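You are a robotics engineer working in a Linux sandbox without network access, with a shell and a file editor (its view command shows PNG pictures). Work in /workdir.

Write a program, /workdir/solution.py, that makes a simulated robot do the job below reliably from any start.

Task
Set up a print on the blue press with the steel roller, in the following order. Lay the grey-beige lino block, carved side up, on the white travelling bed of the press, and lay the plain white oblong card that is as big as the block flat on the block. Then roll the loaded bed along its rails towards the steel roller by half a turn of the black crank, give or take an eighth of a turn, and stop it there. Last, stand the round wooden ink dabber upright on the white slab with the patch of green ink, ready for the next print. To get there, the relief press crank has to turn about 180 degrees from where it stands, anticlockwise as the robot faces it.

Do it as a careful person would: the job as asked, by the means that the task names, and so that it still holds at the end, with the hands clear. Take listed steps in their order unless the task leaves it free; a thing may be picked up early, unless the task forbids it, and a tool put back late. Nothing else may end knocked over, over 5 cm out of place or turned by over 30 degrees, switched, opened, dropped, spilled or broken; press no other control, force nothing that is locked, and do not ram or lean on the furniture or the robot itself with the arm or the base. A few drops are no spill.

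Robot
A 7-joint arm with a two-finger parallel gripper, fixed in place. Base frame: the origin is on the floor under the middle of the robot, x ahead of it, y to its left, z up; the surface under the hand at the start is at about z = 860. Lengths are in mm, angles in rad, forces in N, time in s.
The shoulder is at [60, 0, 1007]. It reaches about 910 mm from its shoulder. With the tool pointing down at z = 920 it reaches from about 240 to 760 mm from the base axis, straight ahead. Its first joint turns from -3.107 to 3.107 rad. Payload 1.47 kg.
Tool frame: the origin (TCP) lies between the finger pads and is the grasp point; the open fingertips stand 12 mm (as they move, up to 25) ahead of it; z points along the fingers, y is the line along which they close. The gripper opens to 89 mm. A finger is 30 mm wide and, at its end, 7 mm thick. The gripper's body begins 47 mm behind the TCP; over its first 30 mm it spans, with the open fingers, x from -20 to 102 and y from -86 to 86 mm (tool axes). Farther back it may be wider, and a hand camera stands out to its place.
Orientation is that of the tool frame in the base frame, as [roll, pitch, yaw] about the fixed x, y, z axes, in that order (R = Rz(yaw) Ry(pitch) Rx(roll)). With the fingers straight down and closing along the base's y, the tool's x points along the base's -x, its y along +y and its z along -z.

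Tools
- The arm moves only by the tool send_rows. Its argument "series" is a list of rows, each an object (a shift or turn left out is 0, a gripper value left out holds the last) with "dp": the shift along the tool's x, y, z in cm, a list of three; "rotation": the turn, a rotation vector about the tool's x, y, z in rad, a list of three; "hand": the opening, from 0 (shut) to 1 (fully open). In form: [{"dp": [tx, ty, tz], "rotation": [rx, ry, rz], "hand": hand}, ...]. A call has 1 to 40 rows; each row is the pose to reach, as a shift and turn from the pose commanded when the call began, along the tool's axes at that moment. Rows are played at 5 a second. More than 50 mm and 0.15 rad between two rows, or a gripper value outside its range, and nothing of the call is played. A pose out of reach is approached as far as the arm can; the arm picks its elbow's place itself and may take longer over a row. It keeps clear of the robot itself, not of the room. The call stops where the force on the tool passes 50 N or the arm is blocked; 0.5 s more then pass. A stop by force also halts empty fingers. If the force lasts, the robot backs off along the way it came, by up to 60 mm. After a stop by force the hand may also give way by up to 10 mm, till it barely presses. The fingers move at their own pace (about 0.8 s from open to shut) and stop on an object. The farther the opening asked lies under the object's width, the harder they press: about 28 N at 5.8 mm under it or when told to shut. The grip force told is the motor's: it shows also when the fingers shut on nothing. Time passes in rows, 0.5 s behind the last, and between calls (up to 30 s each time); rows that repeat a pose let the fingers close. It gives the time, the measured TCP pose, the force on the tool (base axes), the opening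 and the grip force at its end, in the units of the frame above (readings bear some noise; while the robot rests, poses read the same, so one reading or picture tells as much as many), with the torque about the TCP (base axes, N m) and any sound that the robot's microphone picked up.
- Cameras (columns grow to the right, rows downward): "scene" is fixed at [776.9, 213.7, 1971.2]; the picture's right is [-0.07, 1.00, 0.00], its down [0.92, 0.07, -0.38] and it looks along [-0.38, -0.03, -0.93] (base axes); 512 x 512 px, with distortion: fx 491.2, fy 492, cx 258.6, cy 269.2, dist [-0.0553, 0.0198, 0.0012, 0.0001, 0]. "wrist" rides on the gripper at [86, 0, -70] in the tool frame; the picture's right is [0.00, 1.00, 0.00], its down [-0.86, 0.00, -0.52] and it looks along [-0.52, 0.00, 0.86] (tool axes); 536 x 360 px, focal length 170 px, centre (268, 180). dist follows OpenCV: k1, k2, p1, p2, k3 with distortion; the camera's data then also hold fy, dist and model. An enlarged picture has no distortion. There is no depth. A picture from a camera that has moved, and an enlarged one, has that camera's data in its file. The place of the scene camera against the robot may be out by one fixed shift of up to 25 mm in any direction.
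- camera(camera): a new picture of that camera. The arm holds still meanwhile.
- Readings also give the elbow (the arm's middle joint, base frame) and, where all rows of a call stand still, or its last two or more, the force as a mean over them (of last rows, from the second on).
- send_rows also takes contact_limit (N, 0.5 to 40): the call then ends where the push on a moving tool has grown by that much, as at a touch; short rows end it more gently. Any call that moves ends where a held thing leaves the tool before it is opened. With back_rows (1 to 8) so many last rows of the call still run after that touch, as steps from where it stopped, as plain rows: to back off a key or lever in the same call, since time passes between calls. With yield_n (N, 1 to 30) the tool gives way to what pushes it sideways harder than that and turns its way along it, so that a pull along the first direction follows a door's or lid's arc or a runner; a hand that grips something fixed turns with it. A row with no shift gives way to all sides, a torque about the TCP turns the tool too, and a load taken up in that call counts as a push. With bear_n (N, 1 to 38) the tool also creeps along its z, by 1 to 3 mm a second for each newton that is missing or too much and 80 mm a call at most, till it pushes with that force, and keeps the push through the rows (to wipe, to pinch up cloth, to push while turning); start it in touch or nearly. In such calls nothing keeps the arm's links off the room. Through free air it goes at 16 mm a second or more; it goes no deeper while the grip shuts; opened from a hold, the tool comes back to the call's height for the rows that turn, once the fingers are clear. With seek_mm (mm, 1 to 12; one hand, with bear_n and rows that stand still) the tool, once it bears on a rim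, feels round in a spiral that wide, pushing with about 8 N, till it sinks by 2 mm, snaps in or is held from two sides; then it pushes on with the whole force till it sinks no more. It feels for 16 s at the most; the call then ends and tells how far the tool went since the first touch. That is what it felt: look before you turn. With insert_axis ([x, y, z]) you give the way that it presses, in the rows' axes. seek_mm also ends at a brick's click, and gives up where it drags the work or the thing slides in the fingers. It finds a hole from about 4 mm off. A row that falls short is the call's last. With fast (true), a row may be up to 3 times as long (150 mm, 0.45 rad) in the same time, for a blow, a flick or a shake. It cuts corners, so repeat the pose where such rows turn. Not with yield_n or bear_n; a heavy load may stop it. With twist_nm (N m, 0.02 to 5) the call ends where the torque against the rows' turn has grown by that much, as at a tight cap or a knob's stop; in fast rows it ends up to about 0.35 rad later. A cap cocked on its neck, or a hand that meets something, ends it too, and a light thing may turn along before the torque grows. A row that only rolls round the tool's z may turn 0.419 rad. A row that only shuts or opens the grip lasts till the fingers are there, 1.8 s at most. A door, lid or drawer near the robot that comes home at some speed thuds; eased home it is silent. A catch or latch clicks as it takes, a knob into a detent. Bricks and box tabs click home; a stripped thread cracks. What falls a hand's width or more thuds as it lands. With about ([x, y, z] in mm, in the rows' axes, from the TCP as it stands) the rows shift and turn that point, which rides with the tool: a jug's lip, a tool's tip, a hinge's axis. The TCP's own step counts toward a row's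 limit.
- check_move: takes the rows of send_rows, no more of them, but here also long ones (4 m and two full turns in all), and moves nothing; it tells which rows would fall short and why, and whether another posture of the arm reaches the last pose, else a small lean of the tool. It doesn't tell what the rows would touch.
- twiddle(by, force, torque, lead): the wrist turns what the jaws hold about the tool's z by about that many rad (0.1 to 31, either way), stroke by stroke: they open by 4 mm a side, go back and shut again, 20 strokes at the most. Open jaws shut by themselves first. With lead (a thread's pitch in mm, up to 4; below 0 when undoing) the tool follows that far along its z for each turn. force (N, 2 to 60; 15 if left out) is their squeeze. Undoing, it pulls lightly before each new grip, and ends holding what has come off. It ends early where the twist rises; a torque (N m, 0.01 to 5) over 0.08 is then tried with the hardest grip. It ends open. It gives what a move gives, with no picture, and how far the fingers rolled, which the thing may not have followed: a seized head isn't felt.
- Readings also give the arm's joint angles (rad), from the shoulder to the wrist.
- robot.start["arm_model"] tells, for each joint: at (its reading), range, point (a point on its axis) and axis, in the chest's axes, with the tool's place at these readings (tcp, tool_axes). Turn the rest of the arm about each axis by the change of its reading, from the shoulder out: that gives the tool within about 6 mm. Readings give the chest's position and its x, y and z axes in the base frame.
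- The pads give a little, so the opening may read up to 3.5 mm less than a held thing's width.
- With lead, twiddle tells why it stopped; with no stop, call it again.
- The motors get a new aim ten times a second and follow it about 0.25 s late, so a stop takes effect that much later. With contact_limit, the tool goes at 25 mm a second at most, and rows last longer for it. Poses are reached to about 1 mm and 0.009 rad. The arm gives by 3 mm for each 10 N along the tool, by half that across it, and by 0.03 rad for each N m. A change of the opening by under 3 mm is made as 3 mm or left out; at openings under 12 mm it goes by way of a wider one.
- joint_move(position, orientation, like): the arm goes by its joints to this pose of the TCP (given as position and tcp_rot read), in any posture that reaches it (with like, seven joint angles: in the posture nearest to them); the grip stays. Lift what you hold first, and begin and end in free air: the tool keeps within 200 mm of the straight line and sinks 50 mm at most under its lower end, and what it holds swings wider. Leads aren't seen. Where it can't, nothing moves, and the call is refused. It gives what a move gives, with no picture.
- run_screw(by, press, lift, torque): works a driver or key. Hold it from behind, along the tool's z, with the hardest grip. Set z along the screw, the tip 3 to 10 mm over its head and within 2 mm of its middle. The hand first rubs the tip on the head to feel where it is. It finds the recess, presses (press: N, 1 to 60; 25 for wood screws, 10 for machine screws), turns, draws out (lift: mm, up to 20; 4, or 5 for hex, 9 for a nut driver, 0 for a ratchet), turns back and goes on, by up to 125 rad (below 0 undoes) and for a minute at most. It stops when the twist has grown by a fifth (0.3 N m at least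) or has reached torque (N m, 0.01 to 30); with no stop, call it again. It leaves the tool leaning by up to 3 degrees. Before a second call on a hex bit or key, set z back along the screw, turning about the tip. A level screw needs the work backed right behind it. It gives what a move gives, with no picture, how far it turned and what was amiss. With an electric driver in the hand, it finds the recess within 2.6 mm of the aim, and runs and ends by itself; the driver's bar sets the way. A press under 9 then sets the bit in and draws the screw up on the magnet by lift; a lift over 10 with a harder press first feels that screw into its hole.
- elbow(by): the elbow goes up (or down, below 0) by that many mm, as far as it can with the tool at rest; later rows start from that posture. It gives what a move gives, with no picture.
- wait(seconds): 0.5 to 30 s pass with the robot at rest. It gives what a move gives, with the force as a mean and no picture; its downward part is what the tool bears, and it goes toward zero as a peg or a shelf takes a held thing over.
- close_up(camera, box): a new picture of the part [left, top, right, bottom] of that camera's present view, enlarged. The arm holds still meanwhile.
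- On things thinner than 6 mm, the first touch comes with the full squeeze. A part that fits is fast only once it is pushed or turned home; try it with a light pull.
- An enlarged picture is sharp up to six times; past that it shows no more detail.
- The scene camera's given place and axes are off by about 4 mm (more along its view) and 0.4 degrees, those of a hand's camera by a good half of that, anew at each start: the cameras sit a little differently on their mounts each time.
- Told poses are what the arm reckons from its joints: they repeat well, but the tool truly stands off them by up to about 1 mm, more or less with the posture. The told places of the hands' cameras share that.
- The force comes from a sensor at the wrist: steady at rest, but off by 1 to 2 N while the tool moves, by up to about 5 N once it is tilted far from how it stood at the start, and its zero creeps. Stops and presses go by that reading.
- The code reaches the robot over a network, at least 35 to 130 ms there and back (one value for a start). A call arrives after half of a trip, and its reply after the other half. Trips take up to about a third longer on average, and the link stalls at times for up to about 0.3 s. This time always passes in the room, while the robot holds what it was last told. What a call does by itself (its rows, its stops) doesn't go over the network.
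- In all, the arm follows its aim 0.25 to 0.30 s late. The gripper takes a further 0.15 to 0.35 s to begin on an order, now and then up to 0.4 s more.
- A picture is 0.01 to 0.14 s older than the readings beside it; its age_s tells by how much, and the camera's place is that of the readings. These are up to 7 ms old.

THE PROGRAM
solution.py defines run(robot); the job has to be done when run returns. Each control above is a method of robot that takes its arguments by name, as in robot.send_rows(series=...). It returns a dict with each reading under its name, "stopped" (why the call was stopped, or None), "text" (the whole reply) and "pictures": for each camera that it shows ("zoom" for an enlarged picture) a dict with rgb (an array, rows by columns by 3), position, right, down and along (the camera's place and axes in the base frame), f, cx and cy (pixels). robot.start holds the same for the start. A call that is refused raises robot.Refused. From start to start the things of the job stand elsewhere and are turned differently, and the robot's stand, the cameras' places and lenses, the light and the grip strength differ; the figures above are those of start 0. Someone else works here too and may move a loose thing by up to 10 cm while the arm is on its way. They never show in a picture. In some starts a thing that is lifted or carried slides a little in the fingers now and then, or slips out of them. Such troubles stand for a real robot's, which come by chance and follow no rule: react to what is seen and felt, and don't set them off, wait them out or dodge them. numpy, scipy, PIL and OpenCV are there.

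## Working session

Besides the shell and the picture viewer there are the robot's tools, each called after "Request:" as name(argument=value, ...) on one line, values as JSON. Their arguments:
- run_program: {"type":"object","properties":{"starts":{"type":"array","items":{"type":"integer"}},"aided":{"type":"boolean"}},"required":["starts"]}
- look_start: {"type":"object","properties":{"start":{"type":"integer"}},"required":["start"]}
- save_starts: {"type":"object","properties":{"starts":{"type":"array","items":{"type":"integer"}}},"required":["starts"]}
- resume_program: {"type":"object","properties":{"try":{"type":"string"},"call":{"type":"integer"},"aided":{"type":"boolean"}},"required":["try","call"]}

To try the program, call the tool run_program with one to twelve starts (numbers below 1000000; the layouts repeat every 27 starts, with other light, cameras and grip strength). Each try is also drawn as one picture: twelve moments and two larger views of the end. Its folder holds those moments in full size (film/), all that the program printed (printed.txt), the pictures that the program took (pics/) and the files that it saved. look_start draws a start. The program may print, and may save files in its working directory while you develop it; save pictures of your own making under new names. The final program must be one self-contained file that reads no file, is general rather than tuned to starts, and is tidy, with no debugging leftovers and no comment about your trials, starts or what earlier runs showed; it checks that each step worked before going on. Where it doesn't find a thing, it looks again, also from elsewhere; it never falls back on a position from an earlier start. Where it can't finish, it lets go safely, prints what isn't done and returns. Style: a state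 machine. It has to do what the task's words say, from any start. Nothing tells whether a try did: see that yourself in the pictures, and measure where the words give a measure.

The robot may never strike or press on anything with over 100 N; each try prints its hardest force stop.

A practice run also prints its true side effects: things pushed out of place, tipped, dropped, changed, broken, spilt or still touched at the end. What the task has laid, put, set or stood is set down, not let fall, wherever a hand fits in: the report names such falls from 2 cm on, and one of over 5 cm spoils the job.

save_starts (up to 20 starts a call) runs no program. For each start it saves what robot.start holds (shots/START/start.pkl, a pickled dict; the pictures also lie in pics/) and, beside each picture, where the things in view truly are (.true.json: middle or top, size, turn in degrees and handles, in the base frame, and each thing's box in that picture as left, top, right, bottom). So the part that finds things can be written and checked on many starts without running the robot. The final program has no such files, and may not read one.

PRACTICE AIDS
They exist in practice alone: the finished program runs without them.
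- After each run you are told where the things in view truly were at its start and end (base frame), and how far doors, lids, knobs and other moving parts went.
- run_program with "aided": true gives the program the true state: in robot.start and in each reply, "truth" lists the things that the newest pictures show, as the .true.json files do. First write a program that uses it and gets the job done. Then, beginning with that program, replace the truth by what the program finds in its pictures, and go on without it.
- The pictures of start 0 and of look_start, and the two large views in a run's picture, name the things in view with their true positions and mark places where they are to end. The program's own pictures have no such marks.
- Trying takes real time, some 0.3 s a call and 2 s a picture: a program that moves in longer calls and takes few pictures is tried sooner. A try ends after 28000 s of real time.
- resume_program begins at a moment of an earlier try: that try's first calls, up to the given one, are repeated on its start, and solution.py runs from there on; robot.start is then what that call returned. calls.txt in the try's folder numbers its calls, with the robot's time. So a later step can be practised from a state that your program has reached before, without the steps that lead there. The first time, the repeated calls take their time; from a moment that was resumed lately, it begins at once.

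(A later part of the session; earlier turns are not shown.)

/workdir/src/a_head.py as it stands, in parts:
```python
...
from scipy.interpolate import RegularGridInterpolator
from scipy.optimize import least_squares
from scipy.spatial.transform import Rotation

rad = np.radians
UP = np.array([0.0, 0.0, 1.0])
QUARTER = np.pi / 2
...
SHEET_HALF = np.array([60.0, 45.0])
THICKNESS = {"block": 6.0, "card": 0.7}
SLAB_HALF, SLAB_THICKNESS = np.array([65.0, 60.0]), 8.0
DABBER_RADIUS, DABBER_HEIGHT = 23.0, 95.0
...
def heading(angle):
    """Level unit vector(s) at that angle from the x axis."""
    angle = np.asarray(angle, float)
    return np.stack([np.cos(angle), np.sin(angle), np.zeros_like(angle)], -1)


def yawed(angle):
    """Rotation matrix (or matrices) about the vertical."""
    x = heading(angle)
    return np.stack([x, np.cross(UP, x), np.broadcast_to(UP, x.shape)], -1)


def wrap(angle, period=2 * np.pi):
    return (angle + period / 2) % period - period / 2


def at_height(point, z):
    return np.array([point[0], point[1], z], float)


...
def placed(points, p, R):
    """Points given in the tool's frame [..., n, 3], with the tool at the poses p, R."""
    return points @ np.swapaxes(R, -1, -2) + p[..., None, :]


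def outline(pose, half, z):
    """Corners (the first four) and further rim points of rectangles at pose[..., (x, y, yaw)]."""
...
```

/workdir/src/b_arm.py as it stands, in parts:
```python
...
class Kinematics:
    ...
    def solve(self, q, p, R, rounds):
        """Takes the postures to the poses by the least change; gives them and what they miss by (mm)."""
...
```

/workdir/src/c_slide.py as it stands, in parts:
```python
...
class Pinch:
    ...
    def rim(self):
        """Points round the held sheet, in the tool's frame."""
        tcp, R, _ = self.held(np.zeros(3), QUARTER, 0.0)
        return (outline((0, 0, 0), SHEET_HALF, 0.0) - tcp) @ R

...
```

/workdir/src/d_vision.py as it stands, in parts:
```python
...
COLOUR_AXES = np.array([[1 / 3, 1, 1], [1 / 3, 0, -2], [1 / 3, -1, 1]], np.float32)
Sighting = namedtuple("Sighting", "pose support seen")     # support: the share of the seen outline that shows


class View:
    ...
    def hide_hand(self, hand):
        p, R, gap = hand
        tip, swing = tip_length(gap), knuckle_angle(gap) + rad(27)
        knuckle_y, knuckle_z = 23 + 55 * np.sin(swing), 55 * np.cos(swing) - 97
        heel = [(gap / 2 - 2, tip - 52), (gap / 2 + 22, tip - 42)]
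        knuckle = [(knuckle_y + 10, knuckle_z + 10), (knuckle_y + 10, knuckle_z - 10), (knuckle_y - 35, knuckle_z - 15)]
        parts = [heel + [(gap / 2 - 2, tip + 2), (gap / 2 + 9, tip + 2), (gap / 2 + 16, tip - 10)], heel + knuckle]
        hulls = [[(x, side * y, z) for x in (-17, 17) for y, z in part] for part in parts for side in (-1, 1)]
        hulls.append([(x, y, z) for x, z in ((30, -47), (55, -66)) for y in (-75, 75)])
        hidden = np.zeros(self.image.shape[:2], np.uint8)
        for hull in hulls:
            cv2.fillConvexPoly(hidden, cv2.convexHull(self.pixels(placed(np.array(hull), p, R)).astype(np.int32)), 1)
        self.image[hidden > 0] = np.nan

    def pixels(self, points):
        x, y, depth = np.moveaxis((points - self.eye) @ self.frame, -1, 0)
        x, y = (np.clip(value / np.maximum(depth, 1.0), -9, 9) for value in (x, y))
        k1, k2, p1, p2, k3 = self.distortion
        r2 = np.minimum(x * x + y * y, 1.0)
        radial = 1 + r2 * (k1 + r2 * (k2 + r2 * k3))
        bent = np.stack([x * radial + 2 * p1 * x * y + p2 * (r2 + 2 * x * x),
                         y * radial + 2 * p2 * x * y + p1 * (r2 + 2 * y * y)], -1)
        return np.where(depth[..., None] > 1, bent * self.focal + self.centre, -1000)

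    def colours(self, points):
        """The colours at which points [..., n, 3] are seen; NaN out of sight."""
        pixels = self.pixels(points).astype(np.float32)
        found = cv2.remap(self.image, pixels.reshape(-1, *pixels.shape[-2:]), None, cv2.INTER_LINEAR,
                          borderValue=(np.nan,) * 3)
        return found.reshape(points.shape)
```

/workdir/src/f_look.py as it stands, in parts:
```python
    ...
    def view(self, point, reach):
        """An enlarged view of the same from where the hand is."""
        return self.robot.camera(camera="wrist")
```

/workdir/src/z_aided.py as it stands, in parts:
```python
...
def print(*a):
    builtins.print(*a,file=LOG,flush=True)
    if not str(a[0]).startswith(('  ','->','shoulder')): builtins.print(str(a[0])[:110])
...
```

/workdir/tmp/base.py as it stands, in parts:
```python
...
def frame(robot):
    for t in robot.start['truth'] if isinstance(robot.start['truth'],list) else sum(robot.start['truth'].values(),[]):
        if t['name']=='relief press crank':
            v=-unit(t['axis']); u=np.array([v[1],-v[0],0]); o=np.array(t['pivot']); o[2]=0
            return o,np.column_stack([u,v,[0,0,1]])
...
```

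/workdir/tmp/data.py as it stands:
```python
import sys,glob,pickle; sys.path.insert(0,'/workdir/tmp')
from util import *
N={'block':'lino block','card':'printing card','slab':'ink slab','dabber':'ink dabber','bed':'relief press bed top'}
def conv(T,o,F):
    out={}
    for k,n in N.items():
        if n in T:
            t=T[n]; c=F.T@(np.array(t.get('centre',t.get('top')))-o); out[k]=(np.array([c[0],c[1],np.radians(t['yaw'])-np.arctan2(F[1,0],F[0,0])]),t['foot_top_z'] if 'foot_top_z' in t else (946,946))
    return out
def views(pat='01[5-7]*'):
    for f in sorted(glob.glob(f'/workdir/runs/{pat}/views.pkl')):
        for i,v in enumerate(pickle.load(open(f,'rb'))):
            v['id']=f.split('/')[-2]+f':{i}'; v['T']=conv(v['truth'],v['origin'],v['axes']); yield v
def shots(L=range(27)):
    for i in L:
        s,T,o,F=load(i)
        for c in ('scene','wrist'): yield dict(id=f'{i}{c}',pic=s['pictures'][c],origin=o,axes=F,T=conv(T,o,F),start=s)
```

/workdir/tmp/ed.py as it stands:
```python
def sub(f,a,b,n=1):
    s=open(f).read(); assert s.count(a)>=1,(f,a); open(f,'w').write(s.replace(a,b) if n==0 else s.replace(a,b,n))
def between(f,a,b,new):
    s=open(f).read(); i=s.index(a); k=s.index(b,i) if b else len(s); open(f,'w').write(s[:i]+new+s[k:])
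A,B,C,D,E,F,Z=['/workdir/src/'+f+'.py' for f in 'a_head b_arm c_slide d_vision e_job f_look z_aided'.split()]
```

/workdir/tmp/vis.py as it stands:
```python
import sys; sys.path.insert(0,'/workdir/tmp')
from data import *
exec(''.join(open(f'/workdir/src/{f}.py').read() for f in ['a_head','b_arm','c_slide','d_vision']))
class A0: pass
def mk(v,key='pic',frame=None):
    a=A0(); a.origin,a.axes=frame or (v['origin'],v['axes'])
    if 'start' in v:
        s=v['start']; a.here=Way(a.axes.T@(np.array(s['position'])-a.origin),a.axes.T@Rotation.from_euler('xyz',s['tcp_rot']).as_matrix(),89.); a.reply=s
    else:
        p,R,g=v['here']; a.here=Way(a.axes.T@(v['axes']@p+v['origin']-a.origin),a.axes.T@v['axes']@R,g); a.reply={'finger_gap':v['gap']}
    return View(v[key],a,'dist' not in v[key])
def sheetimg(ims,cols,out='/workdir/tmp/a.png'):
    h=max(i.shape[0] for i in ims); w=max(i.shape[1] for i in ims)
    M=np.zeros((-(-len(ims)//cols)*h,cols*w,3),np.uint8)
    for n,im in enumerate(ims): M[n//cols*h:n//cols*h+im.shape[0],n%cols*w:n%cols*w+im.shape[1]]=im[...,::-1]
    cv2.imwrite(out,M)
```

View /workdir/tmp/a.png

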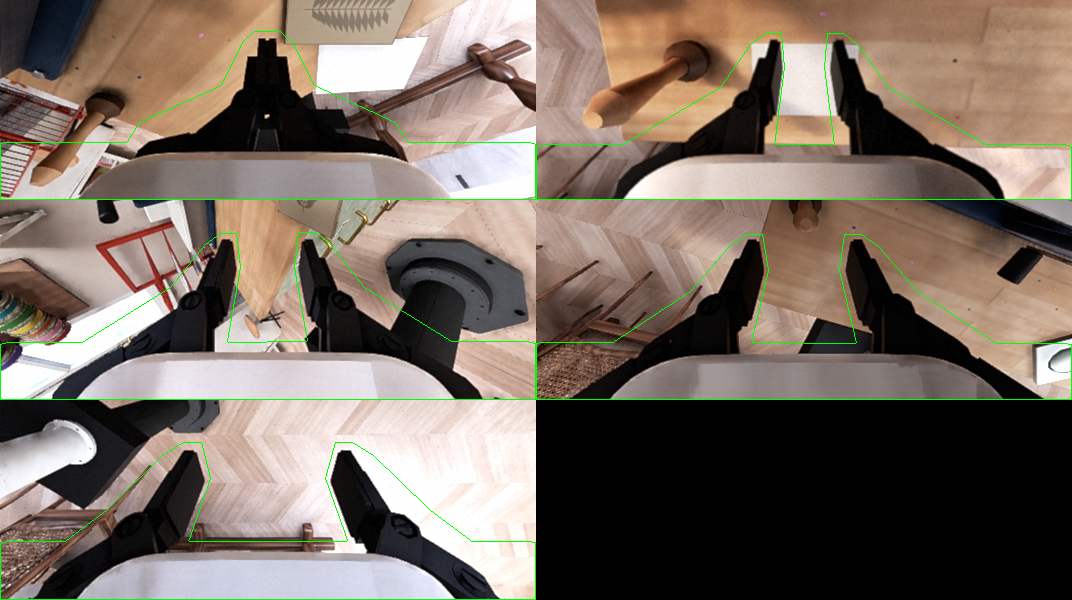

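```bash
cd /workdir; python - <<'EOF'
exec(open('/workdir/tmp/ed.py').read())
between(D,"        heel = [(gap","    def pixels(",'''        heel = [(gap / 2 - 1, tip - 52), (gap / 2 + 16, tip - 42)]
        finger = [(gap / 2 - 1, tip + 1), (gap / 2 + 7, tip + 1), (gap / 2 + 13, tip - 10)]
        knuckle = [(knuckle_y + 4, knuckle_z + 4), (knuckle_y + 8, knuckle_z - 10), (knuckle_y - 35, knuckle_z - 15)]
        hulls = [[(x, side * y, z) for x in (-15, 15) for y, z in heel + part]
                 for part in (finger, knuckle) for side in (-1, 1)]
        hulls.append([(x, y, z) for x, z in ((26, -48), (40, -80)) for y in (-70, 70)])
        hidden = np.zeros(self.image.shape[:2], np.uint8)
        for hull in hulls:
            pixels = self.pixels(placed(np.array(hull), p, R))
            if np.isfinite(pixels).all():
                cv2.fillConvexPoly(hidden, cv2.convexHull(pixels.astype(np.int32)), 1)
        self.image[hidden > 0] = np.nan

''')
sub(D,"bent * self.focal + self.centre, -1000)","bent * self.focal + self.centre, np.nan)")
sub(D,"pixels = self.pixels(points).astype(np.float32)","pixels = np.nan_to_num(self.pixels(points), nan=-9).astype(np.float32)")
open(D,'a').write('''
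    def surface(self, zone, z):
        """The commonest colour in a zone (x from, x to, y from, y to) at that height; NaN out of sight."""
        colours = self.colours(grid(zone, 5.0, z)).reshape(-1, 3)
        colours = colours[np.isfinite(colours[:, 0])]
        return np.median(colours, 0) if len(colours) > 50 else np.full(3, np.nan)


def grid(zone, step, z):
    """Points [y, x] that cover a zone."""
    x, y = np.meshgrid(np.arange(zone[0], zone[1], step), np.arange(zone[2], zone[3], step))
    return np.stack([x, y, np.full(x.shape, z)], -1)


def around(place, reach):
    return place[0] - reach, place[0] + reach, place[1] - reach, place[1] + reach


def all_of(*margins):
    """Evidence from -1 to 1 that all the margins are positive; 0 where nothing is seen."""
    return np.nan_to_num(np.tanh(np.min(margins, 0))).astype(np.float32)


def woodiness(colour):
    """Warmth, allowing for the way in which wood pales in bright light."""
    return colour[..., 1] + 0.35 * np.maximum(colour[..., 0], -0.4)


def like_lino(colour):
    light, warmth, pink = np.moveaxis(colour, -1, 0)
    return all_of((-0.1 - woodiness(colour)) / 0.04, (0.22 - light) / 0.08, (light + 0.9) / 0.2,
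                  (warmth + 0.36) / 0.05, (0.05 - np.abs(pink + 0.01)) / 0.02 + 0.5)


def like_paper(colour):
    return all_of((-0.26 - colour[..., 1]) / 0.06, (colour[..., 0] - 0.02) / 0.1)


def like_dark_wood(colour):
    return all_of((-0.5 - colour[..., 0]) / 0.15, (colour[..., 1] + 0.25) / 0.1, (colour[..., 2] + 0.1) / 0.05)


def best_matches(layers, zone, step, reach, yaws, count):
    """The best poses in the zone, well apart, each with its score.

    A layer is (evidence on the zone's grid widened by `reach`, function that weighs points in the thing's frame)."""
    span = np.arange(-round(reach / step), round(reach / step) + 1) * step
    points = np.stack([*np.meshgrid(span, span), np.zeros((len(span),) * 2)], -1)
    scores = np.array([sum(cv2.matchTemplate(evidence, weigh(points @ yawed(yaw)).astype(np.float32), cv2.TM_CCORR)
                           for evidence, weigh in layers) for yaw in yaws])
    best, found = scores.max(0), []
    for _ in range(count):
        row, column = np.unravel_index(best.argmax(), best.shape)
        pose = np.array([zone[0] + column * step, zone[2] + row * step, yaws[scores[:, row, column].argmax()]])
        found.append((best[row, column], pose))
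        cv2.circle(best, (int(column), int(row)), int(12 / step) + 4, -9, -1)
    return found


def widened(zone, step, reach, z):
    reach = round(reach / step) * step
    return grid(np.add(zone, (-reach, reach + step, -reach, reach + step)), step, z)


def balanced(inside, outside):
    return inside / inside.sum() / 2 - outside / outside.sum() / 2


class Shape:
    """A thing's outline as short pieces of edge: their middles, outward normals and lengths, in its own frame."""

    def __init__(self, middles, normals, lengths, height):
        self.middles, self.normals, self.lengths, self.height = middles, normals, lengths, height

    def pieces(self, pose, level, eye):
        """The pieces at that pose; those on the side of the eye are seen at the thing's foot, the others at its top."""
        middles = placed(self.middles, at_height(pose, level), yawed(pose[2]))
        normals = self.normals @ yawed(pose[2]).T
        return middles + np.outer(((eye - middles) * normals).sum(1) < 0, self.height * UP), normals

    def fit(self, view, pose, level, scale, reaches=(9.0, 4.0, 3.0), contrast=0.7):
        """Moves the outline from `pose` on to the edges in the picture; `scale` weighs the colour's three parts."""
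        pose = np.array(pose, float)
        for reach in reaches:
            middles, normals = self.pieces(pose, level, view.eye)
            offsets, strengths = edge_offsets(view, middles, normals, self.lengths, reach, scale)
            seen = np.isfinite(strengths)
            arms = np.cross(middles - at_height(pose, 0), normals)[:, 2]
            rows, change = np.column_stack([normals[:, :2], arms / 50])[seen], np.zeros(3)
            for tolerance in (reach, reach / 2, reach / 3, reach / 3):
                weights = np.clip(strengths[seen] / contrast - 0.5, 0, 1.5)
                weights /= (1 + ((offsets[seen] - rows @ change) / tolerance) ** 2) ** 2
                change = np.linalg.solve(rows.T * weights @ rows + 0.03 * np.eye(3), rows.T * weights @ offsets[seen])
            pose += change / (1, 1, 50)
        shown = (strengths[seen] > contrast) & (np.abs(offsets[seen] - rows @ change) < 2.2)
        return Sighting(pose, shown.sum() / max(seen.sum(), 1), seen.mean())


def edge_offsets(view, middles, normals, lengths, reach, scale):
    """For each piece of edge: how far out along its normal the colour within gives way, and how clearly."""
    out = np.arange(-reach - 3, reach + 2.1, 0.5)
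    along = np.cross(UP, normals)[:, None] * np.outer(lengths, np.linspace(-0.4, 0.4, 9))[..., None]
    points = (middles[:, None] + along)[:, :, None] + normals[:, None, None] * out[:, None]
    colours = view.colours(points.reshape(len(middles), -1, 3)).reshape(points.shape).mean(1)
    colours = np.stack([colours[..., 0], woodiness(colours - (4.9, 0, 0)), colours[..., 2]], -1) / scale
    seen = np.isfinite(colours).all((1, 2))
    if not seen.any():
        return np.zeros(len(middles)), np.full(len(middles), np.nan)
    within = np.median(colours[seen, :3], (0, 1))
    unlike = np.linalg.norm(colours - within, axis=-1)
    rise = unlike[:, 9:] - unlike[:, 2:-7]
    best = np.nan_to_num(rise / (1 + unlike[:, :-9]), nan=-9).argmax(1)
    near = np.abs(np.arange(rise.shape[1]) - best[:, None]) <= 4
    steep = np.nan_to_num(np.maximum(rise - 0.7 * np.max(rise * near, 1, keepdims=True), 0) * near) + 1e-6 * near
    offsets = (steep * (out[2:-7] + 1.75)).sum(1) / steep.sum(1)
    return offsets, np.where(seen, rise[np.arange(len(best)), best], np.nan)


class Oblong(Shape):
    def __init__(self, half, height, band=45.0):
        sides = [(side, t) for side in range(4) for t in (-0.72, -0.24, 0.24, 0.72)]
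        normals = heading([side * QUARTER for side, _ in sides])
        middles = (normals + np.cross(UP, normals) * [[t] for _, t in sides]) * (*half, 0)
        super().__init__(middles, normals, np.array([half[1 - side % 2] / 2.2 for side, _ in sides]), height)
        self.half, self.band, self.reach = half, band, np.hypot(*half) + 12
        self.yaws = rad(np.arange(-90, 90, 5))

    def weigh(self, points):
        out = (np.abs(points[..., :2]) - self.half).max(-1)
        return balanced((out < 0) & (out > -self.band), (out > 1) & (out < min(self.band, 11)))


class Disc(Shape):
    def __init__(self, radius, height):
        normals = heading(np.arange(16) * np.pi / 8)
        super().__init__(radius * normals, normals, np.full(16, radius / 4), height)
        self.radius, self.reach, self.yaws = radius, radius + 14, [0.0]

    def weigh(self, points):
        out = np.linalg.norm(points, axis=-1) - self.radius
        return balanced((out < 0) & (out > -11), (out > 3) & (out < 13))


Kind = namedtuple("Kind", "shape evidence scale")
KINDS = {"block": Kind(Oblong(SHEET_HALF, THICKNESS["block"]), like_lino, (0.5, 0.07, 0.06)),
         "card": Kind(Oblong(SHEET_HALF, THICKNESS["card"]), like_paper, (0.2, 0.08, 0.08)),
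         "slab": Kind(Oblong(SLAB_HALF, SLAB_THICKNESS, band=14.0), like_paper, (0.2, 0.08, 0.08)),
         "dabber": Kind(Disc(DABBER_RADIUS, 14.0), like_dark_wood, (0.25, 0.2, 0.2))}


def search(view, kind, zone, level, surface):
    """The best sighting in the zone of a thing that rests at `level` on a surface of that colour, and its score."""
    shape, step = kind.shape, 3.0
    evidence = kind.evidence(view.colours(widened(zone, step, shape.reach, level + shape.height / 2)) - surface)
    found = []
    for score, pose in best_matches([(evidence, shape.weigh)], zone, step, shape.reach, shape.yaws, 4):
        sighting = shape.fit(view, pose, level, kind.scale)
        found.append((score + sighting.support * np.sqrt(sighting.seen), score, sighting))
    return max(found, key=lambda entry: entry[0])[1:]
''')
EOF
cat > tmp/t.py <<'EOF'
from vis import *
import time
zone=(-350,430,-385,-110); res={k:[] for k in KINDS}; t0=time.time()
for v in list(views())+list(shots()):
    V=mk(v); wood=V.surface((-350,430,-370,-125),860)
    for k,kind in KINDS.items():
        if k not in v['T'] or v['T'][k][1][0]>864: continue
        p=v['T'][k][0]; rim=outline(p,SHEET_HALF+8 if k!='dabber' else np.array([30,30.]),860)
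        vis=np.isfinite(V.colours(rim[None])[0,:,0]).mean(); d=V.eye-at_height(p,860); ang=np.degrees(np.arctan2(np.hypot(*d[:2]),d[2]))
        if vis<1 or ang>50: continue
        sc,s=search(V,kind,zone,860.,wood); e=s.pose-p
        res[k].append((v['id'],np.hypot(*e[:2]),abs(np.degrees(wrap(e[2],np.pi))) if k!='dabber' else 0,sc,s.support,s.seen,ang,d[2],'scene' in v['id']))
print(time.time()-t0)
for k,r in res.items():
    for scene in (0,1):
        a=np.array([x[1:] for x in r if x[-1]==scene],float); print(k,scene,len(a),'err',np.percentile(a[:,0],[50,90,100]),'yaw',np.percentile(a[:,1],[50,90,100]),'score',np.percentile(a[:,2],[0,10,50]),'sup',np.percentile(a[:,3],[0,10,50]))
    for x in [x for x in r if not x[-1] and (x[1]>6 or x[2]>3 or x[4]<.6 or x[3]<.35)][:12]: print('   ',x[0],np.array(x[1:-1]))
EOF
cd tmp; python t.py
```

```text
20.18965768814087
block 0 85 err [1.86 5.43 8.87] yaw [0.4  0.79 2.52] score [0.62 0.77 0.87] sup [0.   0.5  0.81]
block 1 27 err [16.05 23.32 27.52] yaw [0.24 0.85 2.24] score [0.57 0.75 0.87] sup [0.5  0.6  0.94]
    017_start40:5 [  1.53   0.61   0.9    0.56   1.     0.11 290.9 ]
    0wrist [  1.9    0.24   0.89   0.5    1.    33.85 509.2 ]
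    1wrist [  3.03   0.36   0.92   0.56   1.    38.97 424.4 ]
    2wrist [  2.08   0.23   0.88   0.5    1.    38.59 512.9 ]
    3wrist [  5.49   0.42   0.88   0.38   1.    46.24 438.  ]
    7wrist [  7.48   0.66   0.79   0.5    1.    41.44 442.4 ]
    8wrist [  6.8    0.58   0.77   0.44   1.    44.41 481.5 ]
    10wrist [  6.59   0.17   0.87   0.25   1.    43.47 512.2 ]
    13wrist [  5.45   2.52   0.75   0.     1.    41.53 477.6 ]
    15wrist [  6.8    0.27   0.9    0.62   1.    21.7  445.5 ]
    16wrist [  5.39   1.07   0.86   0.31   1.    48.12 471.4 ]
    18wrist [  8.87   0.19   0.62   0.5    1.    33.3  411.6 ]
card 0 118 err [  2.94   5.89 528.18] yaw [ 0.46  1.5  84.24] score [0.   0.73 0.98] sup [0.   0.5  0.94]
card 1 27 err [17.35 21.99 27.96] yaw [0.52 1.12 2.19] score [0.87 0.95 0.98] sup [0.56 0.85 1.  ]
    015_start4:14 [  2.83   0.     0.9    0.56   1.    39.26 162.  ]
    017_start27:9 [  2.33   0.17   0.94   0.56   1.     1.44 290.8 ]
    017_start27:13 [  5.37   0.12   0.93   0.5    1.     0.14 289.7 ]
    017_start27:14 [  5.19   0.32   0.93   0.56   1.     0.11 290.1 ]
    017_start27:15 [  4.99   0.08   0.92   0.5    1.     0.06 290.  ]
    017_start27:16 [  5.05   0.27   0.93   0.56   1.     0.04 290.  ]
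    017_start27:21 [  4.32   0.39   0.92   0.5    1.     0.15 289.7 ]
    017_start27:23 [  4.44   0.4    0.92   0.56   1.     0.21 290.6 ]
    017_start27:27 [  4.26   0.37   0.92   0.5    1.     0.09 289.6 ]
    017_start27:29 [  4.5    0.41   0.92   0.5    1.     0.15 290.2 ]
    017_start40:0 [  7.27   0.25   0.89   1.     1.    37.89 374.9 ]
    017_start46:10 [206.37  84.24   0.26   0.88   0.5   12.77 290.4 ]
slab 0 49 err [  4.36 328.22 474.12] yaw [ 0.28  7.28 88.26] score [0.54 0.61 0.89] sup [0.5  0.62 0.75]
slab 1 27 err [15.76 24.82 28.46] yaw [0.28 0.53 0.77] score [0.73 0.78 0.93] sup [0.62 0.79 1.  ]
    015_start4:18 [  5.42   0.37   0.92   0.56   1.    46.37 374.8 ]
    017_start27:2 [  9.6    0.47   0.88   0.75   1.    49.1  290.2 ]
    017_start29:2 [  6.59   0.4    0.72   0.75   1.    44.14 289.5 ]
    017_start40:1 [321.91  86.26   0.59   0.69   1.    34.98 290.8 ]
    017_start40:3 [  4.68   0.27   0.85   0.5    1.    46.39 187.8 ]
    017_start45:1 [  8.29   0.27   0.88   1.     0.75  49.73 291.  ]
    017_start45:2 [  8.24   0.37   0.73   1.     0.62  49.85 290.2 ]
    017_start46:0 [353.44  88.26   0.54   0.62   1.    47.83 363.2 ]
    017_start53:1 [  4.36   0.13   0.86   0.5    1.    46.5  290.1 ]
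    017_start53:6 [  4.38   0.03   0.89   0.56   1.    45.24 289.6 ]
    2wrist [474.12  33.62   0.59   0.88   1.    49.55 512.9 ]
    5wrist [  6.75   0.04   0.96   0.75   1.    42.38 478.6 ]
dabber 0 82 err [  4.24  10.97 516.53] yaw [0. 0. 0.] score [0.29 0.42 0.55] sup [0.25 0.44 0.62]
dabber 1 27 err [18.26 24.72 27.9 ] yaw [0. 0. 0.] score [0.31 0.42 0.62] sup [0.25 0.44 0.69]
    015_start4:2 [ 18.61   0.     0.52   0.38   1.    39.95 289.8 ]
    015_start4:12 [ 73.89   0.     0.63   0.62   1.    24.81 174.4 ]
    015_start4:21 [204.26   0.     0.52   0.31   1.     0.1  310.5 ]
    015_start4:22 [ 20.23   0.     0.5    0.5    1.    13.18 243.6 ]
    017_start27:0 [ 10.42   0.     0.62   0.44   1.    21.76 376.1 ]
    017_start27:2 [  4.3    0.     0.44   0.31   1.    33.23 290.2 ]
    017_start29:0 [  3.22   0.     0.73   0.56   1.    28.87 364.  ]
    017_start29:1 [  3.27   0.     0.66   0.56   1.    41.45 289.9 ]
    017_start29:2 [  3.33   0.     0.67   0.56   1.    47.97 289.5 ]
    017_start29:6 [  2.84   0.     0.71   0.56   1.    28.65 363.5 ]
    017_start29:9 [  2.35   0.     0.64   0.56   1.    29.33 289.5 ]
    017_start29:11 [  2.98   0.     0.64   0.44   1.    33.8  289.1 ]
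```

```bash
cd /workdir; cat >> tmp/vis.py <<'EOF'
def show(V,v,centre,z,reach,polys=(),key='pic',px=300,label=''):
    G=grid(around(centre,reach),2*reach/px,z)[:px,:px]; uv=np.nan_to_num(V.pixels(G),nan=-9).astype(np.float32)
    im=np.ascontiguousarray(cv2.remap(v[key]['rgb'],uv,None,cv2.INTER_CUBIC)[::-1])
    for P,col in polys:
        P=V.eye+(P-V.eye)*((z-V.eye[2])/(P[:,2:]-V.eye[2])); q=(P[:,:2]-centre[:2]+reach)*px/2/reach; q[:,1]=px-1-q[:,1]
        for a in q: cv2.circle(im,tuple(int(x) for x in a.round()),1,col,-1)
    cv2.putText(im,label,(3,14),0,.45,(0,0,255),1); return im
EOF
cat > tmp/t.py <<'EOF'
from vis import *
zone=(-350,430,-385,-110); VV={v['id']:v for v in list(views())+list(shots())}; ims=[]
for i,k in [('017_start27:9','card'),('017_start27:13','card'),('017_start46:10','card'),('017_start40:5','block'),('017_start40:1','slab'),('017_start46:0','slab'),('015_start4:18','slab'),('015_start4:2','dabber'),('015_start4:12','dabber'),('015_start4:21','dabber'),('015_start4:22','dabber'),('017_start29:17','dabber'),('017_start29:18','dabber'),('017_start29:19','dabber'),('017_start29:8','dabber')]:
    v=VV[i]; V=mk(v); wood=V.surface((-350,430,-370,-125),860); sc,s=search(V,KINDS[k],zone,860.,wood); p=v['T'][k][0]; S=KINDS[k].shape; z=v['T'][k][1][0]
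    ims.append(show(V,v,p,z,100 if k!='dabber' else 60,[(S.pieces(p,z,V.eye)[0],(0,255,0)),(S.pieces(s.pose,860,V.eye)[0],(255,0,0))],label=i[4:]))
sheetimg(ims,5)
EOF
cd tmp; python t.py
```

```text
(no output)
```

View /workdir/tmp/a.png

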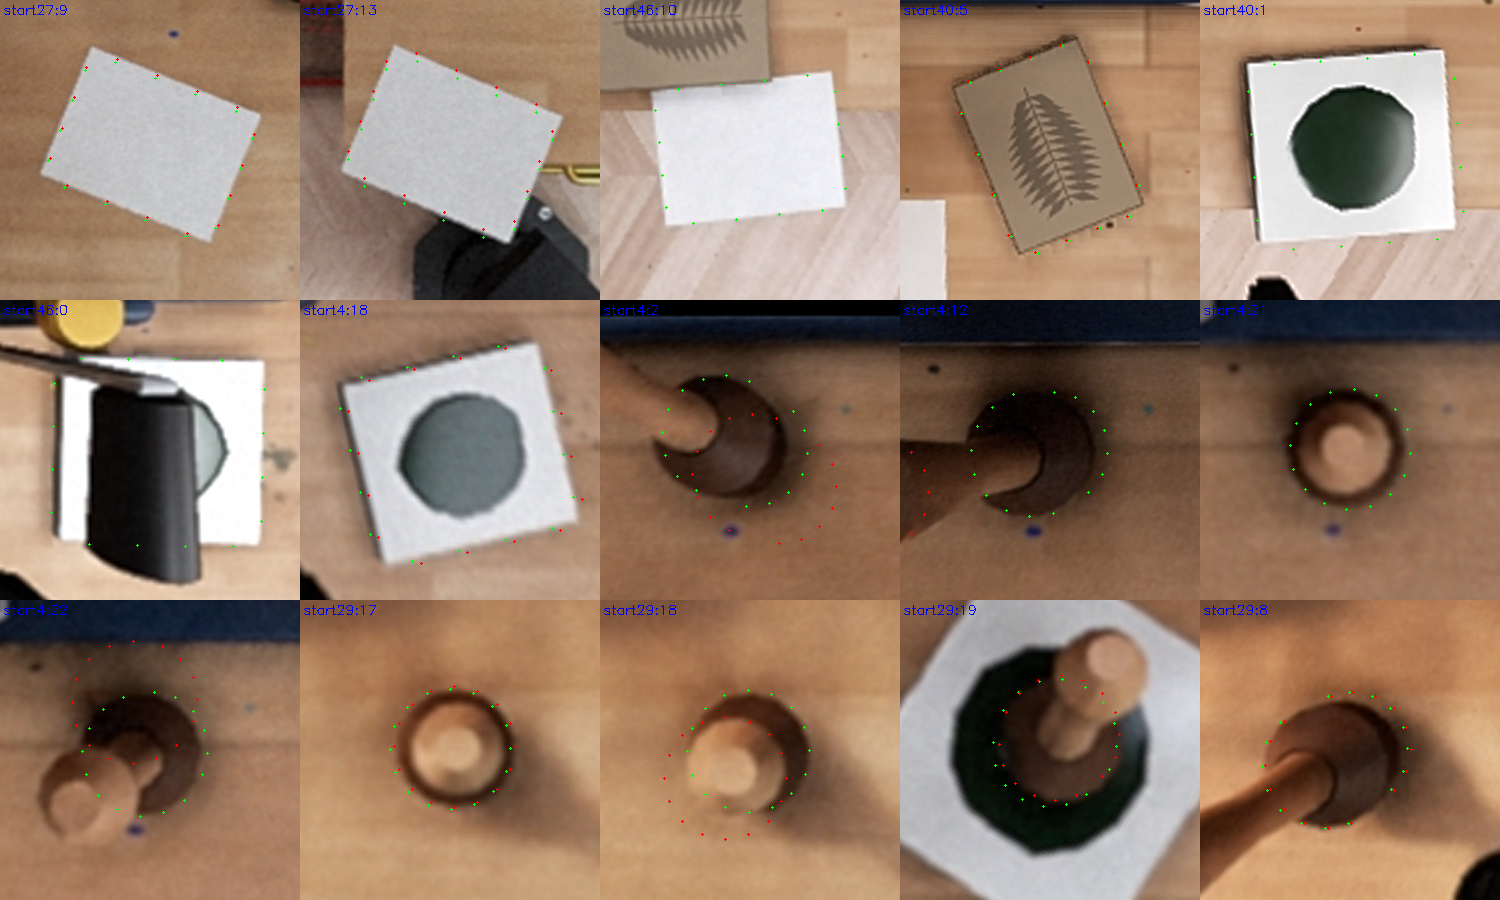

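```bash
cd /workdir; python - <<'EOF'
exec(open('/workdir/tmp/ed.py').read())
sub(D,'''Sighting = namedtuple("Sighting", "pose support seen")     # support: the share of the seen outline that shows
''','''
# Where a thing is seen; how well its colours and its outline show there, and how much of it is in sight (0 to 1).
Sighting = namedtuple("Sighting", "pose match support seen")
''')
between(D,"def like_dark_wood","def best_matches",'''def like_dark_wood(colour):
    light, warmth, pink = np.moveaxis(colour, -1, 0)
    return np.nan_to_num(np.clip(np.min([(-0.2 - light) / 0.9, (warmth + 0.45) / 0.2, (pink + 0.2) / 0.1], 0), 0, 1))


''')
sub(D,"cv2.matchTemplate(evidence, weigh(points @ yawed(yaw)).astype(np.float32), cv2.TM_CCORR)\n                           for evidence, weigh in layers)","cv2.matchTemplate(np.float32(evidence), np.float32(weigh(points @ yawed(yaw))), cv2.TM_CCORR)\n                           for evidence, weigh in layers)")
between(D,"def balanced(",None,'''def balanced(inside, outside):
    return inside / inside.sum() / 2 - outside / outside.sum() / 2


def edge_offsets(view, middles, normals, lengths, reach, scale):
    """For each piece of edge: how far out along its normal the colour within gives way, and how clearly.

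    `scale` is what counts as a clear change in each of the colour's three parts."""
    out = np.arange(-reach - 3, reach + 3.1, 0.5)
    along = np.cross(UP, normals)[:, None] * np.outer(lengths, np.linspace(-0.4, 0.4, 9))[..., None]
    points = (middles[:, None] + along)[:, :, None] + normals[:, None, None] * out[:, None]
    colours = view.colours(points.reshape(len(middles), -1, 3)).reshape(points.shape).mean(1)
    seen = np.isfinite(colours).all((1, 2))
    offsets, strengths = np.zeros(len(middles)), np.full(len(middles), np.nan)
    if seen.any():
        ratio = np.exp((colours[seen] - np.median(colours[seen, :3], (0, 1))) @ np.linalg.inv(COLOUR_AXES))
        unlike = np.linalg.norm((ratio - 1) @ COLOUR_AXES / scale, axis=-1)
        rise = 4 * gaussian_filter1d(unlike, 2.0, order=1, mode="nearest")
        best = (rise[:, 6:-6] / (1 + unlike[:, :-12])).argmax(1) + 6
        near = np.abs(np.arange(len(out)) - best[:, None]) <= 4
        steep = near * np.maximum(rise - 0.6 * (rise * near).max(1, keepdims=True), 1e-6)
        pieces = np.arange(len(best))
        offsets[seen] = steep @ out / steep.sum(1)
        strengths[seen] = np.maximum(unlike[pieces, best + 3], unlike[pieces, best + 6]) - unlike[pieces, best - 6]
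    return offsets, strengths


def pieces_of(corners, count):
    """Cuts level edges, from corner to corner with the thing on the left, into (middle, outward normal, length)."""
    pieces = []
    for a, b in zip(np.array(corners[:-1], float), np.array(corners[1:], float)):
        length = np.linalg.norm(b - a)
        pieces += [(a + t * (b - a), np.cross(b - a, UP) / length, 0.9 * length / count)
                   for t in 0.04 + 0.92 * (np.arange(count) + 0.5) / count]
    return pieces


def fit_outline(view, parts, pose, reaches):
    """Moves an outline from `pose` on to the edges in the picture: the new pose, its support, and how much is seen.

    Each part of the outline is (pieces of edge round one colour, scale of that colour's changes)."""
    pose = np.array(pose, float)
    for reach in reaches:
        rows, offsets, strengths = [], [], []
        for pieces, scale in parts:
            middles, normals, lengths = (np.array(column) for column in zip(*pieces))
            middles, normals = middles @ yawed(pose[2]).T, normals @ yawed(pose[2]).T
            offset, strength = edge_offsets(view, middles + at_height(pose, 0), normals, lengths, reach, scale)
            rows += list(np.column_stack([normals[:, :2], np.cross(middles, normals)[:, 2] / 50]))
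            offsets, strengths = np.append(offsets, offset), np.append(strengths, strength)
        seen = np.isfinite(strengths)
        rows, offsets, strengths, change = np.array(rows)[seen], offsets[seen], strengths[seen], np.zeros(3)
        for tolerance in reach / np.array([1, 1.5, 2, 2]):
            weights = np.clip(strengths - 0.4, 0, 1.5) / (1 + ((offsets - rows @ change) / tolerance) ** 2) ** 2
            change = np.linalg.solve(rows.T * weights @ rows + 0.03 * np.eye(3), rows.T * weights @ offsets)
        pose += change / (1, 1, 50)
    shown = (strengths > 0.9) & (np.abs(offsets - rows @ change) < 2.2)
    return pose, shown.sum() / max(seen.sum(), 1), seen.mean()


class Oblong:
    """A flat thing, known by the colour of its top's margin (`band` wide) and by its four edges."""

    def __init__(self, half, height, evidence, scale, band=45.0):
        self.half, self.height, self.evidence, self.scale, self.band = half, height, evidence, scale, band

    def weigh(self, points):
        out = (np.abs(points[..., :2]) - self.half).max(-1)
        return balanced((out < 0) & (out > -self.band), (out > 1) & (out < min(self.band, 11)))

    def fit(self, view, pose, level, reaches=(8.0, 4.0, 3.0)):
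        corners = outline((0, 0, 0), self.half, level + self.height)[[0, 1, 2, 3, 0]]
        return fit_outline(view, [(pieces_of(corners, 4), self.scale)], pose, reaches)

    def sightings(self, view, zone, level, surface):
        """The likeliest places in the zone, for a thing that rests at `level` on a surface of that colour."""
        step, reach = 3.0, np.hypot(*self.half) + 12
        evidence = self.evidence(view.colours(widened(zone, step, reach, level + self.height)) - surface)
        for match, pose in best_matches([(evidence, self.weigh)], zone, step, reach, rad(np.arange(-90, 90, 5)), 4):
            pose, support, seen = self.fit(view, pose, level)
            yield Sighting(pose, match, support, seen)


class Dabber:
    """It is known by its dark round foot, part of which the handle hides."""

    FOOT_Z, REACH = 9.0, 36.0
    HANDLE = ((26, 11), (40, 9), (55, 11), (70, 13), (80, 14), (92, 9))         # height, radius

    def handle_mask(self, points, eye):
        """Which points of the foot's plane the handle hides; they and the eye are given from the foot's middle."""
        hidden = np.zeros(points.shape[:-1], bool)
        for height, radius in self.HANDLE:
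            spread = eye[2] / (eye[2] - height + self.FOOT_Z)
            hidden |= np.linalg.norm(points[..., :2] - eye[:2] * (1 - spread), axis=-1) < radius * spread + 1
        return hidden

    def weigh(self, points, eye=None):
        out = np.linalg.norm(points, axis=-1) - DABBER_RADIUS
        shown = True if eye is None else ~self.handle_mask(points, eye)
        return balanced((out < -0.5) & (out > -12) & shown, (out > 0.5) & (out < 8) & shown)

    def sightings(self, view, zone, level, surface):
        def best(zone, step, weigh, count):
            evidence = like_dark_wood(view.colours(widened(zone, step, self.REACH, level + self.FOOT_Z)) - surface)
            return best_matches([(evidence, weigh)], zone, step, self.REACH, [0.0], count)

        rim = DABBER_RADIUS * heading(np.arange(17) * np.pi / 8)
        for _, rough in best(zone, 3.0, self.weigh, 4):
            eye = view.eye - at_height(rough, level + self.FOOT_Z)
            match, pose = best(around(rough, 16), 1.0, lambda points: self.weigh(points, eye), 1)[0]
            middle = at_height(pose, level + self.FOOT_Z)
            normals = rim[~self.handle_mask(1.15 * rim, view.eye - middle)] / DABBER_RADIUS
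            inner, outer = (view.colours(middle + normals[None] * (DABBER_RADIUS + out))[0] for out in (-3, 3))
            step = (like_dark_wood(inner - surface) - like_dark_wood(outer - surface) > 0.3) | ((outer - inner)[:, 0] > 0.25)
            seen = np.isfinite(inner + outer)[:, 0]
            yield Sighting(pose, 2.5 * match, step[seen].sum() / max(seen.sum(), 1), seen.sum() / max(len(seen), 6))


LOOKS = {"block": Oblong(SHEET_HALF, THICKNESS["block"], like_lino, (0.25, 0.08, 0.07)),
         "card": Oblong(SHEET_HALF, THICKNESS["card"], like_paper, (0.12, 0.08, 0.07)),
         "slab": Oblong(SLAB_HALF, SLAB_THICKNESS, like_paper, (0.12, 0.08, 0.07), band=14.0),
         "dabber": Dabber()}


def likeliest(sightings):
    return max(sightings, key=lambda sighting: sighting.match + sighting.support * np.sqrt(sighting.seen))
''')
sub(A,"from scipy.optimize import least_squares\n","from scipy.ndimage import gaussian_filter1d\n")
EOF
cat > tmp/t1.py <<'EOF'
from vis import *
import time
zone=(-350,430,-385,-110); res={k:[] for k in LOOKS}; t0=time.time(); neg={k:[] for k in LOOKS}
for v in list(views(sys.argv[1] if len(sys.argv)>1 else '01[5-7]*'))+list(shots()):
    V=mk(v); wood=V.surface((-350,430,-370,-125),860)
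    for k,kind in LOOKS.items():
        if k not in v['T']: continue
        S=list(kind.sightings(V,zone,860.,wood)); p=v['T'][k][0]
        neg[k]+=[(s.match,s.support,s.seen,v['id'],*s.pose[:2].round()) for s in S if np.hypot(*(s.pose-p)[:2])>45 and s.seen>.7]
        if v['T'][k][1][0]>864: continue
        rim=outline(p,SHEET_HALF+8 if k!='dabber' else np.array([30,30.]),860)
        vis=np.isfinite(V.colours(rim[None])[0,:,0]).mean(); d=V.eye-at_height(p,860); ang=np.degrees(np.arctan2(np.hypot(*d[:2]),d[2]))
        if vis<1 or ang>50: continue
        s=likeliest(S); e=s.pose-p
        res[k].append((v['id'],np.hypot(*e[:2]),abs(np.degrees(wrap(e[2],np.pi))) if k!='dabber' else 0,s.match,s.support,s.seen,ang,d[2],'scene' in v['id']))
print(time.time()-t0)
for k,r in res.items():
    for scene in (0,1):
        a=np.array([x[1:] for x in r if x[-1]==scene],float); print(k,scene,len(a),'err',np.percentile(a[:,0],[50,90,100]),'yaw',np.percentile(a[:,1],[50,90,100]),'score',np.percentile(a[:,2],[0,10,50]),'sup',np.percentile(a[:,3],[0,10,50]))
    for x in [x for x in r if not x[-1] and (x[1]>10 or x[2]>3 or x[4]<.6 or x[3]<.45)][:6]: print('   ',x[0],np.array(x[1:-1]))
    for x in sorted(neg[k],key=lambda x:-x[0]-x[1])[:4]: print('  neg',np.array(x[:3]),x[3],np.array(x[4:]))
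EOF
cd tmp; python t1.py
```

```text
35.828975677490234
block 0 85 err [1.8  4.67 7.6 ] yaw [0.33 0.87 2.54] score [0.62 0.78 0.88] sup [0.12 0.5  0.67]
block 1 27 err [17.12 22.59 27.14] yaw [0.3  0.74 1.22] score [0.57 0.74 0.88] sup [0.44 0.5  0.5 ]
    017_start32:2 [  2.55   0.51   0.9    0.5    1.     0.17 289.9 ]
    017_start40:1 [  0.99   0.21   0.87   0.56   1.    13.51 290.8 ]
    017_start40:2 [  1.54   0.17   0.86   0.5    1.     0.1  289.7 ]
    017_start40:4 [  1.72   0.1    0.89   0.5    1.     0.37 290.5 ]
    017_start40:5 [  1.72   0.03   0.89   0.5    1.     0.11 290.9 ]
    017_start40:6 [  1.89   0.03   0.89   0.5    1.     0.08 290.  ]
  neg [0.54 0.31 1.  ] 12scene [  -1. -325.]
  neg [0.46 0.38 1.  ] 17scene [ 127. -299.]
  neg [0.42 0.38 1.  ] 10scene [ -39. -236.]
  neg [0.55 0.19 1.  ] 3scene [  75. -194.]
card 0 118 err [  2.77   5.71 528.18] yaw [ 0.34  0.97 84.34] score [0.   0.73 0.98] sup [0.   0.98 1.  ]
card 1 27 err [17.23 21.98 28.09] yaw [0.39 0.64 0.74] score [0.87 0.95 0.99] sup [1. 1. 1.]
    017_start46:10 [206.44  84.34   0.26   0.75   0.5   12.77 290.4 ]
    017_start46:12 [332.83   5.75   0.26   0.75   0.5   29.99 292.  ]
    017_start46:16 [528.18   6.     0.     0.     0.     0.48 291.1 ]
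    017_start46:17 [528.18   6.     0.     0.     0.     0.35 290.7 ]
    017_start46:18 [528.18   6.     0.     0.     0.     0.08 290.1 ]
    017_start46:19 [528.18   6.     0.     0.     0.     0.28 290.1 ]
  neg [0.61 0.81 1.  ] 017_start52:0 [ 262. -285.]
  neg [0.59 0.75 1.  ] 9scene [ 289. -289.]
  neg [0.58 0.75 1.  ] 25scene [ 234. -305.]
  neg [0.56 0.75 1.  ] 0scene [ 374. -264.]
slab 0 49 err [  2.15   6.01 357.93] yaw [ 0.29  0.52 86.56] score [0.58 0.71 0.89] sup [0.62 0.88 1.  ]
slab 1 27 err [15.77 23.4  27.68] yaw [0.27 0.47 0.57] score [0.72 0.78 0.92] sup [1. 1. 1.]
    017_start40:1 [322.2   86.56   0.58   0.88   1.    34.98 290.8 ]
    14wrist [357.93   0.52   0.58   0.62   1.    40.82 494.2 ]
  neg [0.6  0.88 1.  ] 015_start4:1 [-129. -311.]
  neg [0.6  0.88 1.  ] 015_start4:2 [-129. -311.]
  neg [0.59 0.88 1.  ] 25wrist [-125. -314.]
  neg [0.58 0.88 1.  ] 017_start40:1 [-127. -308.]
dabber 0 82 err [  3.97  13.89 698.86] yaw [0. 0. 0.] score [0.36 0.49 0.62] sup [0.5  0.69 0.87]
dabber 1 27 err [ 18.05  27.6  178.53] yaw [0. 0. 0.] score [0.38 0.47 0.64] sup [0.57 0.63 0.93]
    015_start4:12 [ 71.06   0.     0.67   0.6    1.    24.81 174.4 ]
    015_start4:21 [244.     0.     0.48   0.54   1.     0.1  310.5 ]
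    017_start27:2 [  8.     0.     0.44   0.71   1.    33.23 290.2 ]
    017_start27:10 [ 16.32   0.     0.61   0.75   1.    18.41 181.8 ]
    017_start32:0 [512.45   0.     0.63   0.69   0.93  28.82 376.6 ]
    017_start40:1 [ 11.49   0.     0.53   0.79   1.    46.64 290.8 ]
  neg [0.88 0.93 1.  ] 15scene [-239. -332.]
  neg [0.62 0.83 0.8 ] 017_start40:3 [ 425. -182.]
  neg [0.67 0.75 0.8 ] 017_start40:3 [ 427. -186.]
  neg [0.6  0.8  0.77] 017_start52:2 [ 431. -186.]
```

```bash
cd /workdir; cat > tmp/t.py <<'EOF'
from vis import *
np.set_printoptions(precision=1)
zone=(-350,430,-385,-110); VV={v['id']:v for v in list(views())+list(shots())}; ims=[]
for i,k,at in [('017_start32:2','block',0),('017_start40:2','block',0),('017_start29:2','block',0),('015_start4:1','slab',(-129,-311,0)),('017_start52:0','card',(262,-285,.47))]:
    v=VV[i]; V=mk(v); L=LOOKS[k]; p,sup,seen=L.fit(V,np.array(at) if at else v['T'][k][0],860.)
    pc=pieces_of(outline(p,L.half,860+L.height)[[0,1,2,3,0]],4); m,n,l=(np.array(c) for c in zip(*pc)); o,s=edge_offsets(V,m,n,l,3.,L.scale); print(i,p,sup,'\n',o,'\n',s)
    ims.append(show(V,v,p,860+L.height,90,[(m,(0,255,0)),(m+n*o[:,None],(255,0,0))],label=i[4:]))
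for i in ['015_start4:12','015_start4:21','017_start27:10','017_start32:0','15scene']:
    v=VV[i]; V=mk(v); wood=V.surface((-350,430,-370,-125),860); S=list(LOOKS['dabber'].sightings(V,zone,860.,wood)); s=likeliest(S); p=v['T']['dabber'][0]
    print(i,p[:2],[(x.pose[:2],round(float(x.match),2),round(x.support,2)) for x in S])
    ims.append(show(V,v,s.pose,869,70,[(at_height(s.pose,869)+23*heading(np.arange(16)*.39),(255,0,0))],label=i[4:]))
sheetimg(ims,5)
EOF
cd tmp; python t.py
```

```text
017_start32:2 [ 141.5 -208.1    0.8] 0.5 
 [-0.  -0.  -0.1 -0.1 -3.2 -3.  -2.9 -2.7 -2.8 -2.6 -2.8 -2.9 -0.2 -0.1 -0.1 -0. ] 
 [2.5 2.5 2.3 2.  1.6 1.8 1.3 1.6 1.1 0.9 1.  1.1 1.9 2.2 2.1 2.1]
017_start40:2 [  17.  -200.1   -1.1] 0.5 
 [-4.2 -4.3 -4.3 -4.4  0.  -0.1 -0.1 -0.1  0.  -0.2 -0.1  0.1 -4.4 -2.6 -4.4 -4.4] 
 [1.2 1.8 2.1 1.7 2.2 2.2 2.6 2.5 2.2 2.2 1.9 1.  0.9 1.4 0.8 1.1]
017_start29:2 [  67.  -292.5    1.5] 0.8125 
 [-0.  -0.2 -0.2 -0.1 -0.9 -0.8 -1.1 -1.7 -2.1 -2.6 -2.5 -3.1 -0.9 -1.2 -0.8 -1.1] 
 [1.9 1.8 2.4 3.  2.9 2.9 2.6 1.9 1.3 1.2 1.6 1.5 1.9 1.9 2.5 2.5]
015_start4:1 [-131.4 -309.8   -0.2] 0.25 
 [ 2.5 -1.  -4.9  0.4  3.1 -1.9 -1.9  4.6 -2.   1.5  4.4  0.  -1.1  0.9 -1.   0.8] 
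 [-0.2 -0.  -0.1  2.   0.3  1.1  0.1 -0.  -0.2 -0.1  3.7  5.1  0.   2.   1.6  0.5]
017_start52:0 [ 269.  -288.     0.4] 0.1875 
 [-1.5 -4.7 -0.5  2.8  1.7  2.7 -4.9 -0.4  1.3 -4.8  0.6  3.7  0.1 -3.9 -4.1  4.2] 
 [-0.1  0.   1.6  1.7  1.8  1.9 -0.1  3.3  0.   0.1  0.   0.2  0.   0.1  0.1  0. ]
015_start4:12 [-224. -156.] [(array([-293., -173.]), 0.67, np.float64(0.6)), (array([-222., -136.]), 0.41, np.float64(0.57)), (array([-301., -384.]), 0.33, np.float64(0.33)), (array([-219., -158.]), 0.37, np.float64(0.86))]
015_start4:21 [-224. -156.] [(array([-243., -130.]), 0.58, np.float64(0.38)), (array([  20., -156.]), 0.48, np.float64(0.54)), (array([ -24., -134.]), 0.36, np.float64(0.21)), (array([ -21., -134.]), 0.36, np.float64(0.21))]
017_start27:10 [-145.  -149.2] [(array([-153., -135.]), 0.61, np.float64(0.75)), (array([-143., -147.]), 0.51, np.float64(0.69)), (array([-132., -127.]), 0.32, np.float64(0.46)), (array([-160., -134.]), 0.39, np.float64(0.33))]
017_start32:0 [-311. -146.] [(array([ 179., -296.]), 0.63, np.float64(0.69)), (array([ 432., -184.]), 0.49, np.float64(0.5)), (array([-313., -137.]), 0.53, np.float64(0.57)), (array([ 180., -270.]), 0.53, np.float64(0.53))]
15scene [-154. -175.] [(array([-239., -332.]), 0.88, np.float64(0.93)), (array([-144., -149.]), 0.5, np.float64(0.43)), (array([-354., -117.]), 0.63, np.float64(0.5)), (array([ -58., -160.]), 0.46, np.float64(0.43))]
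```

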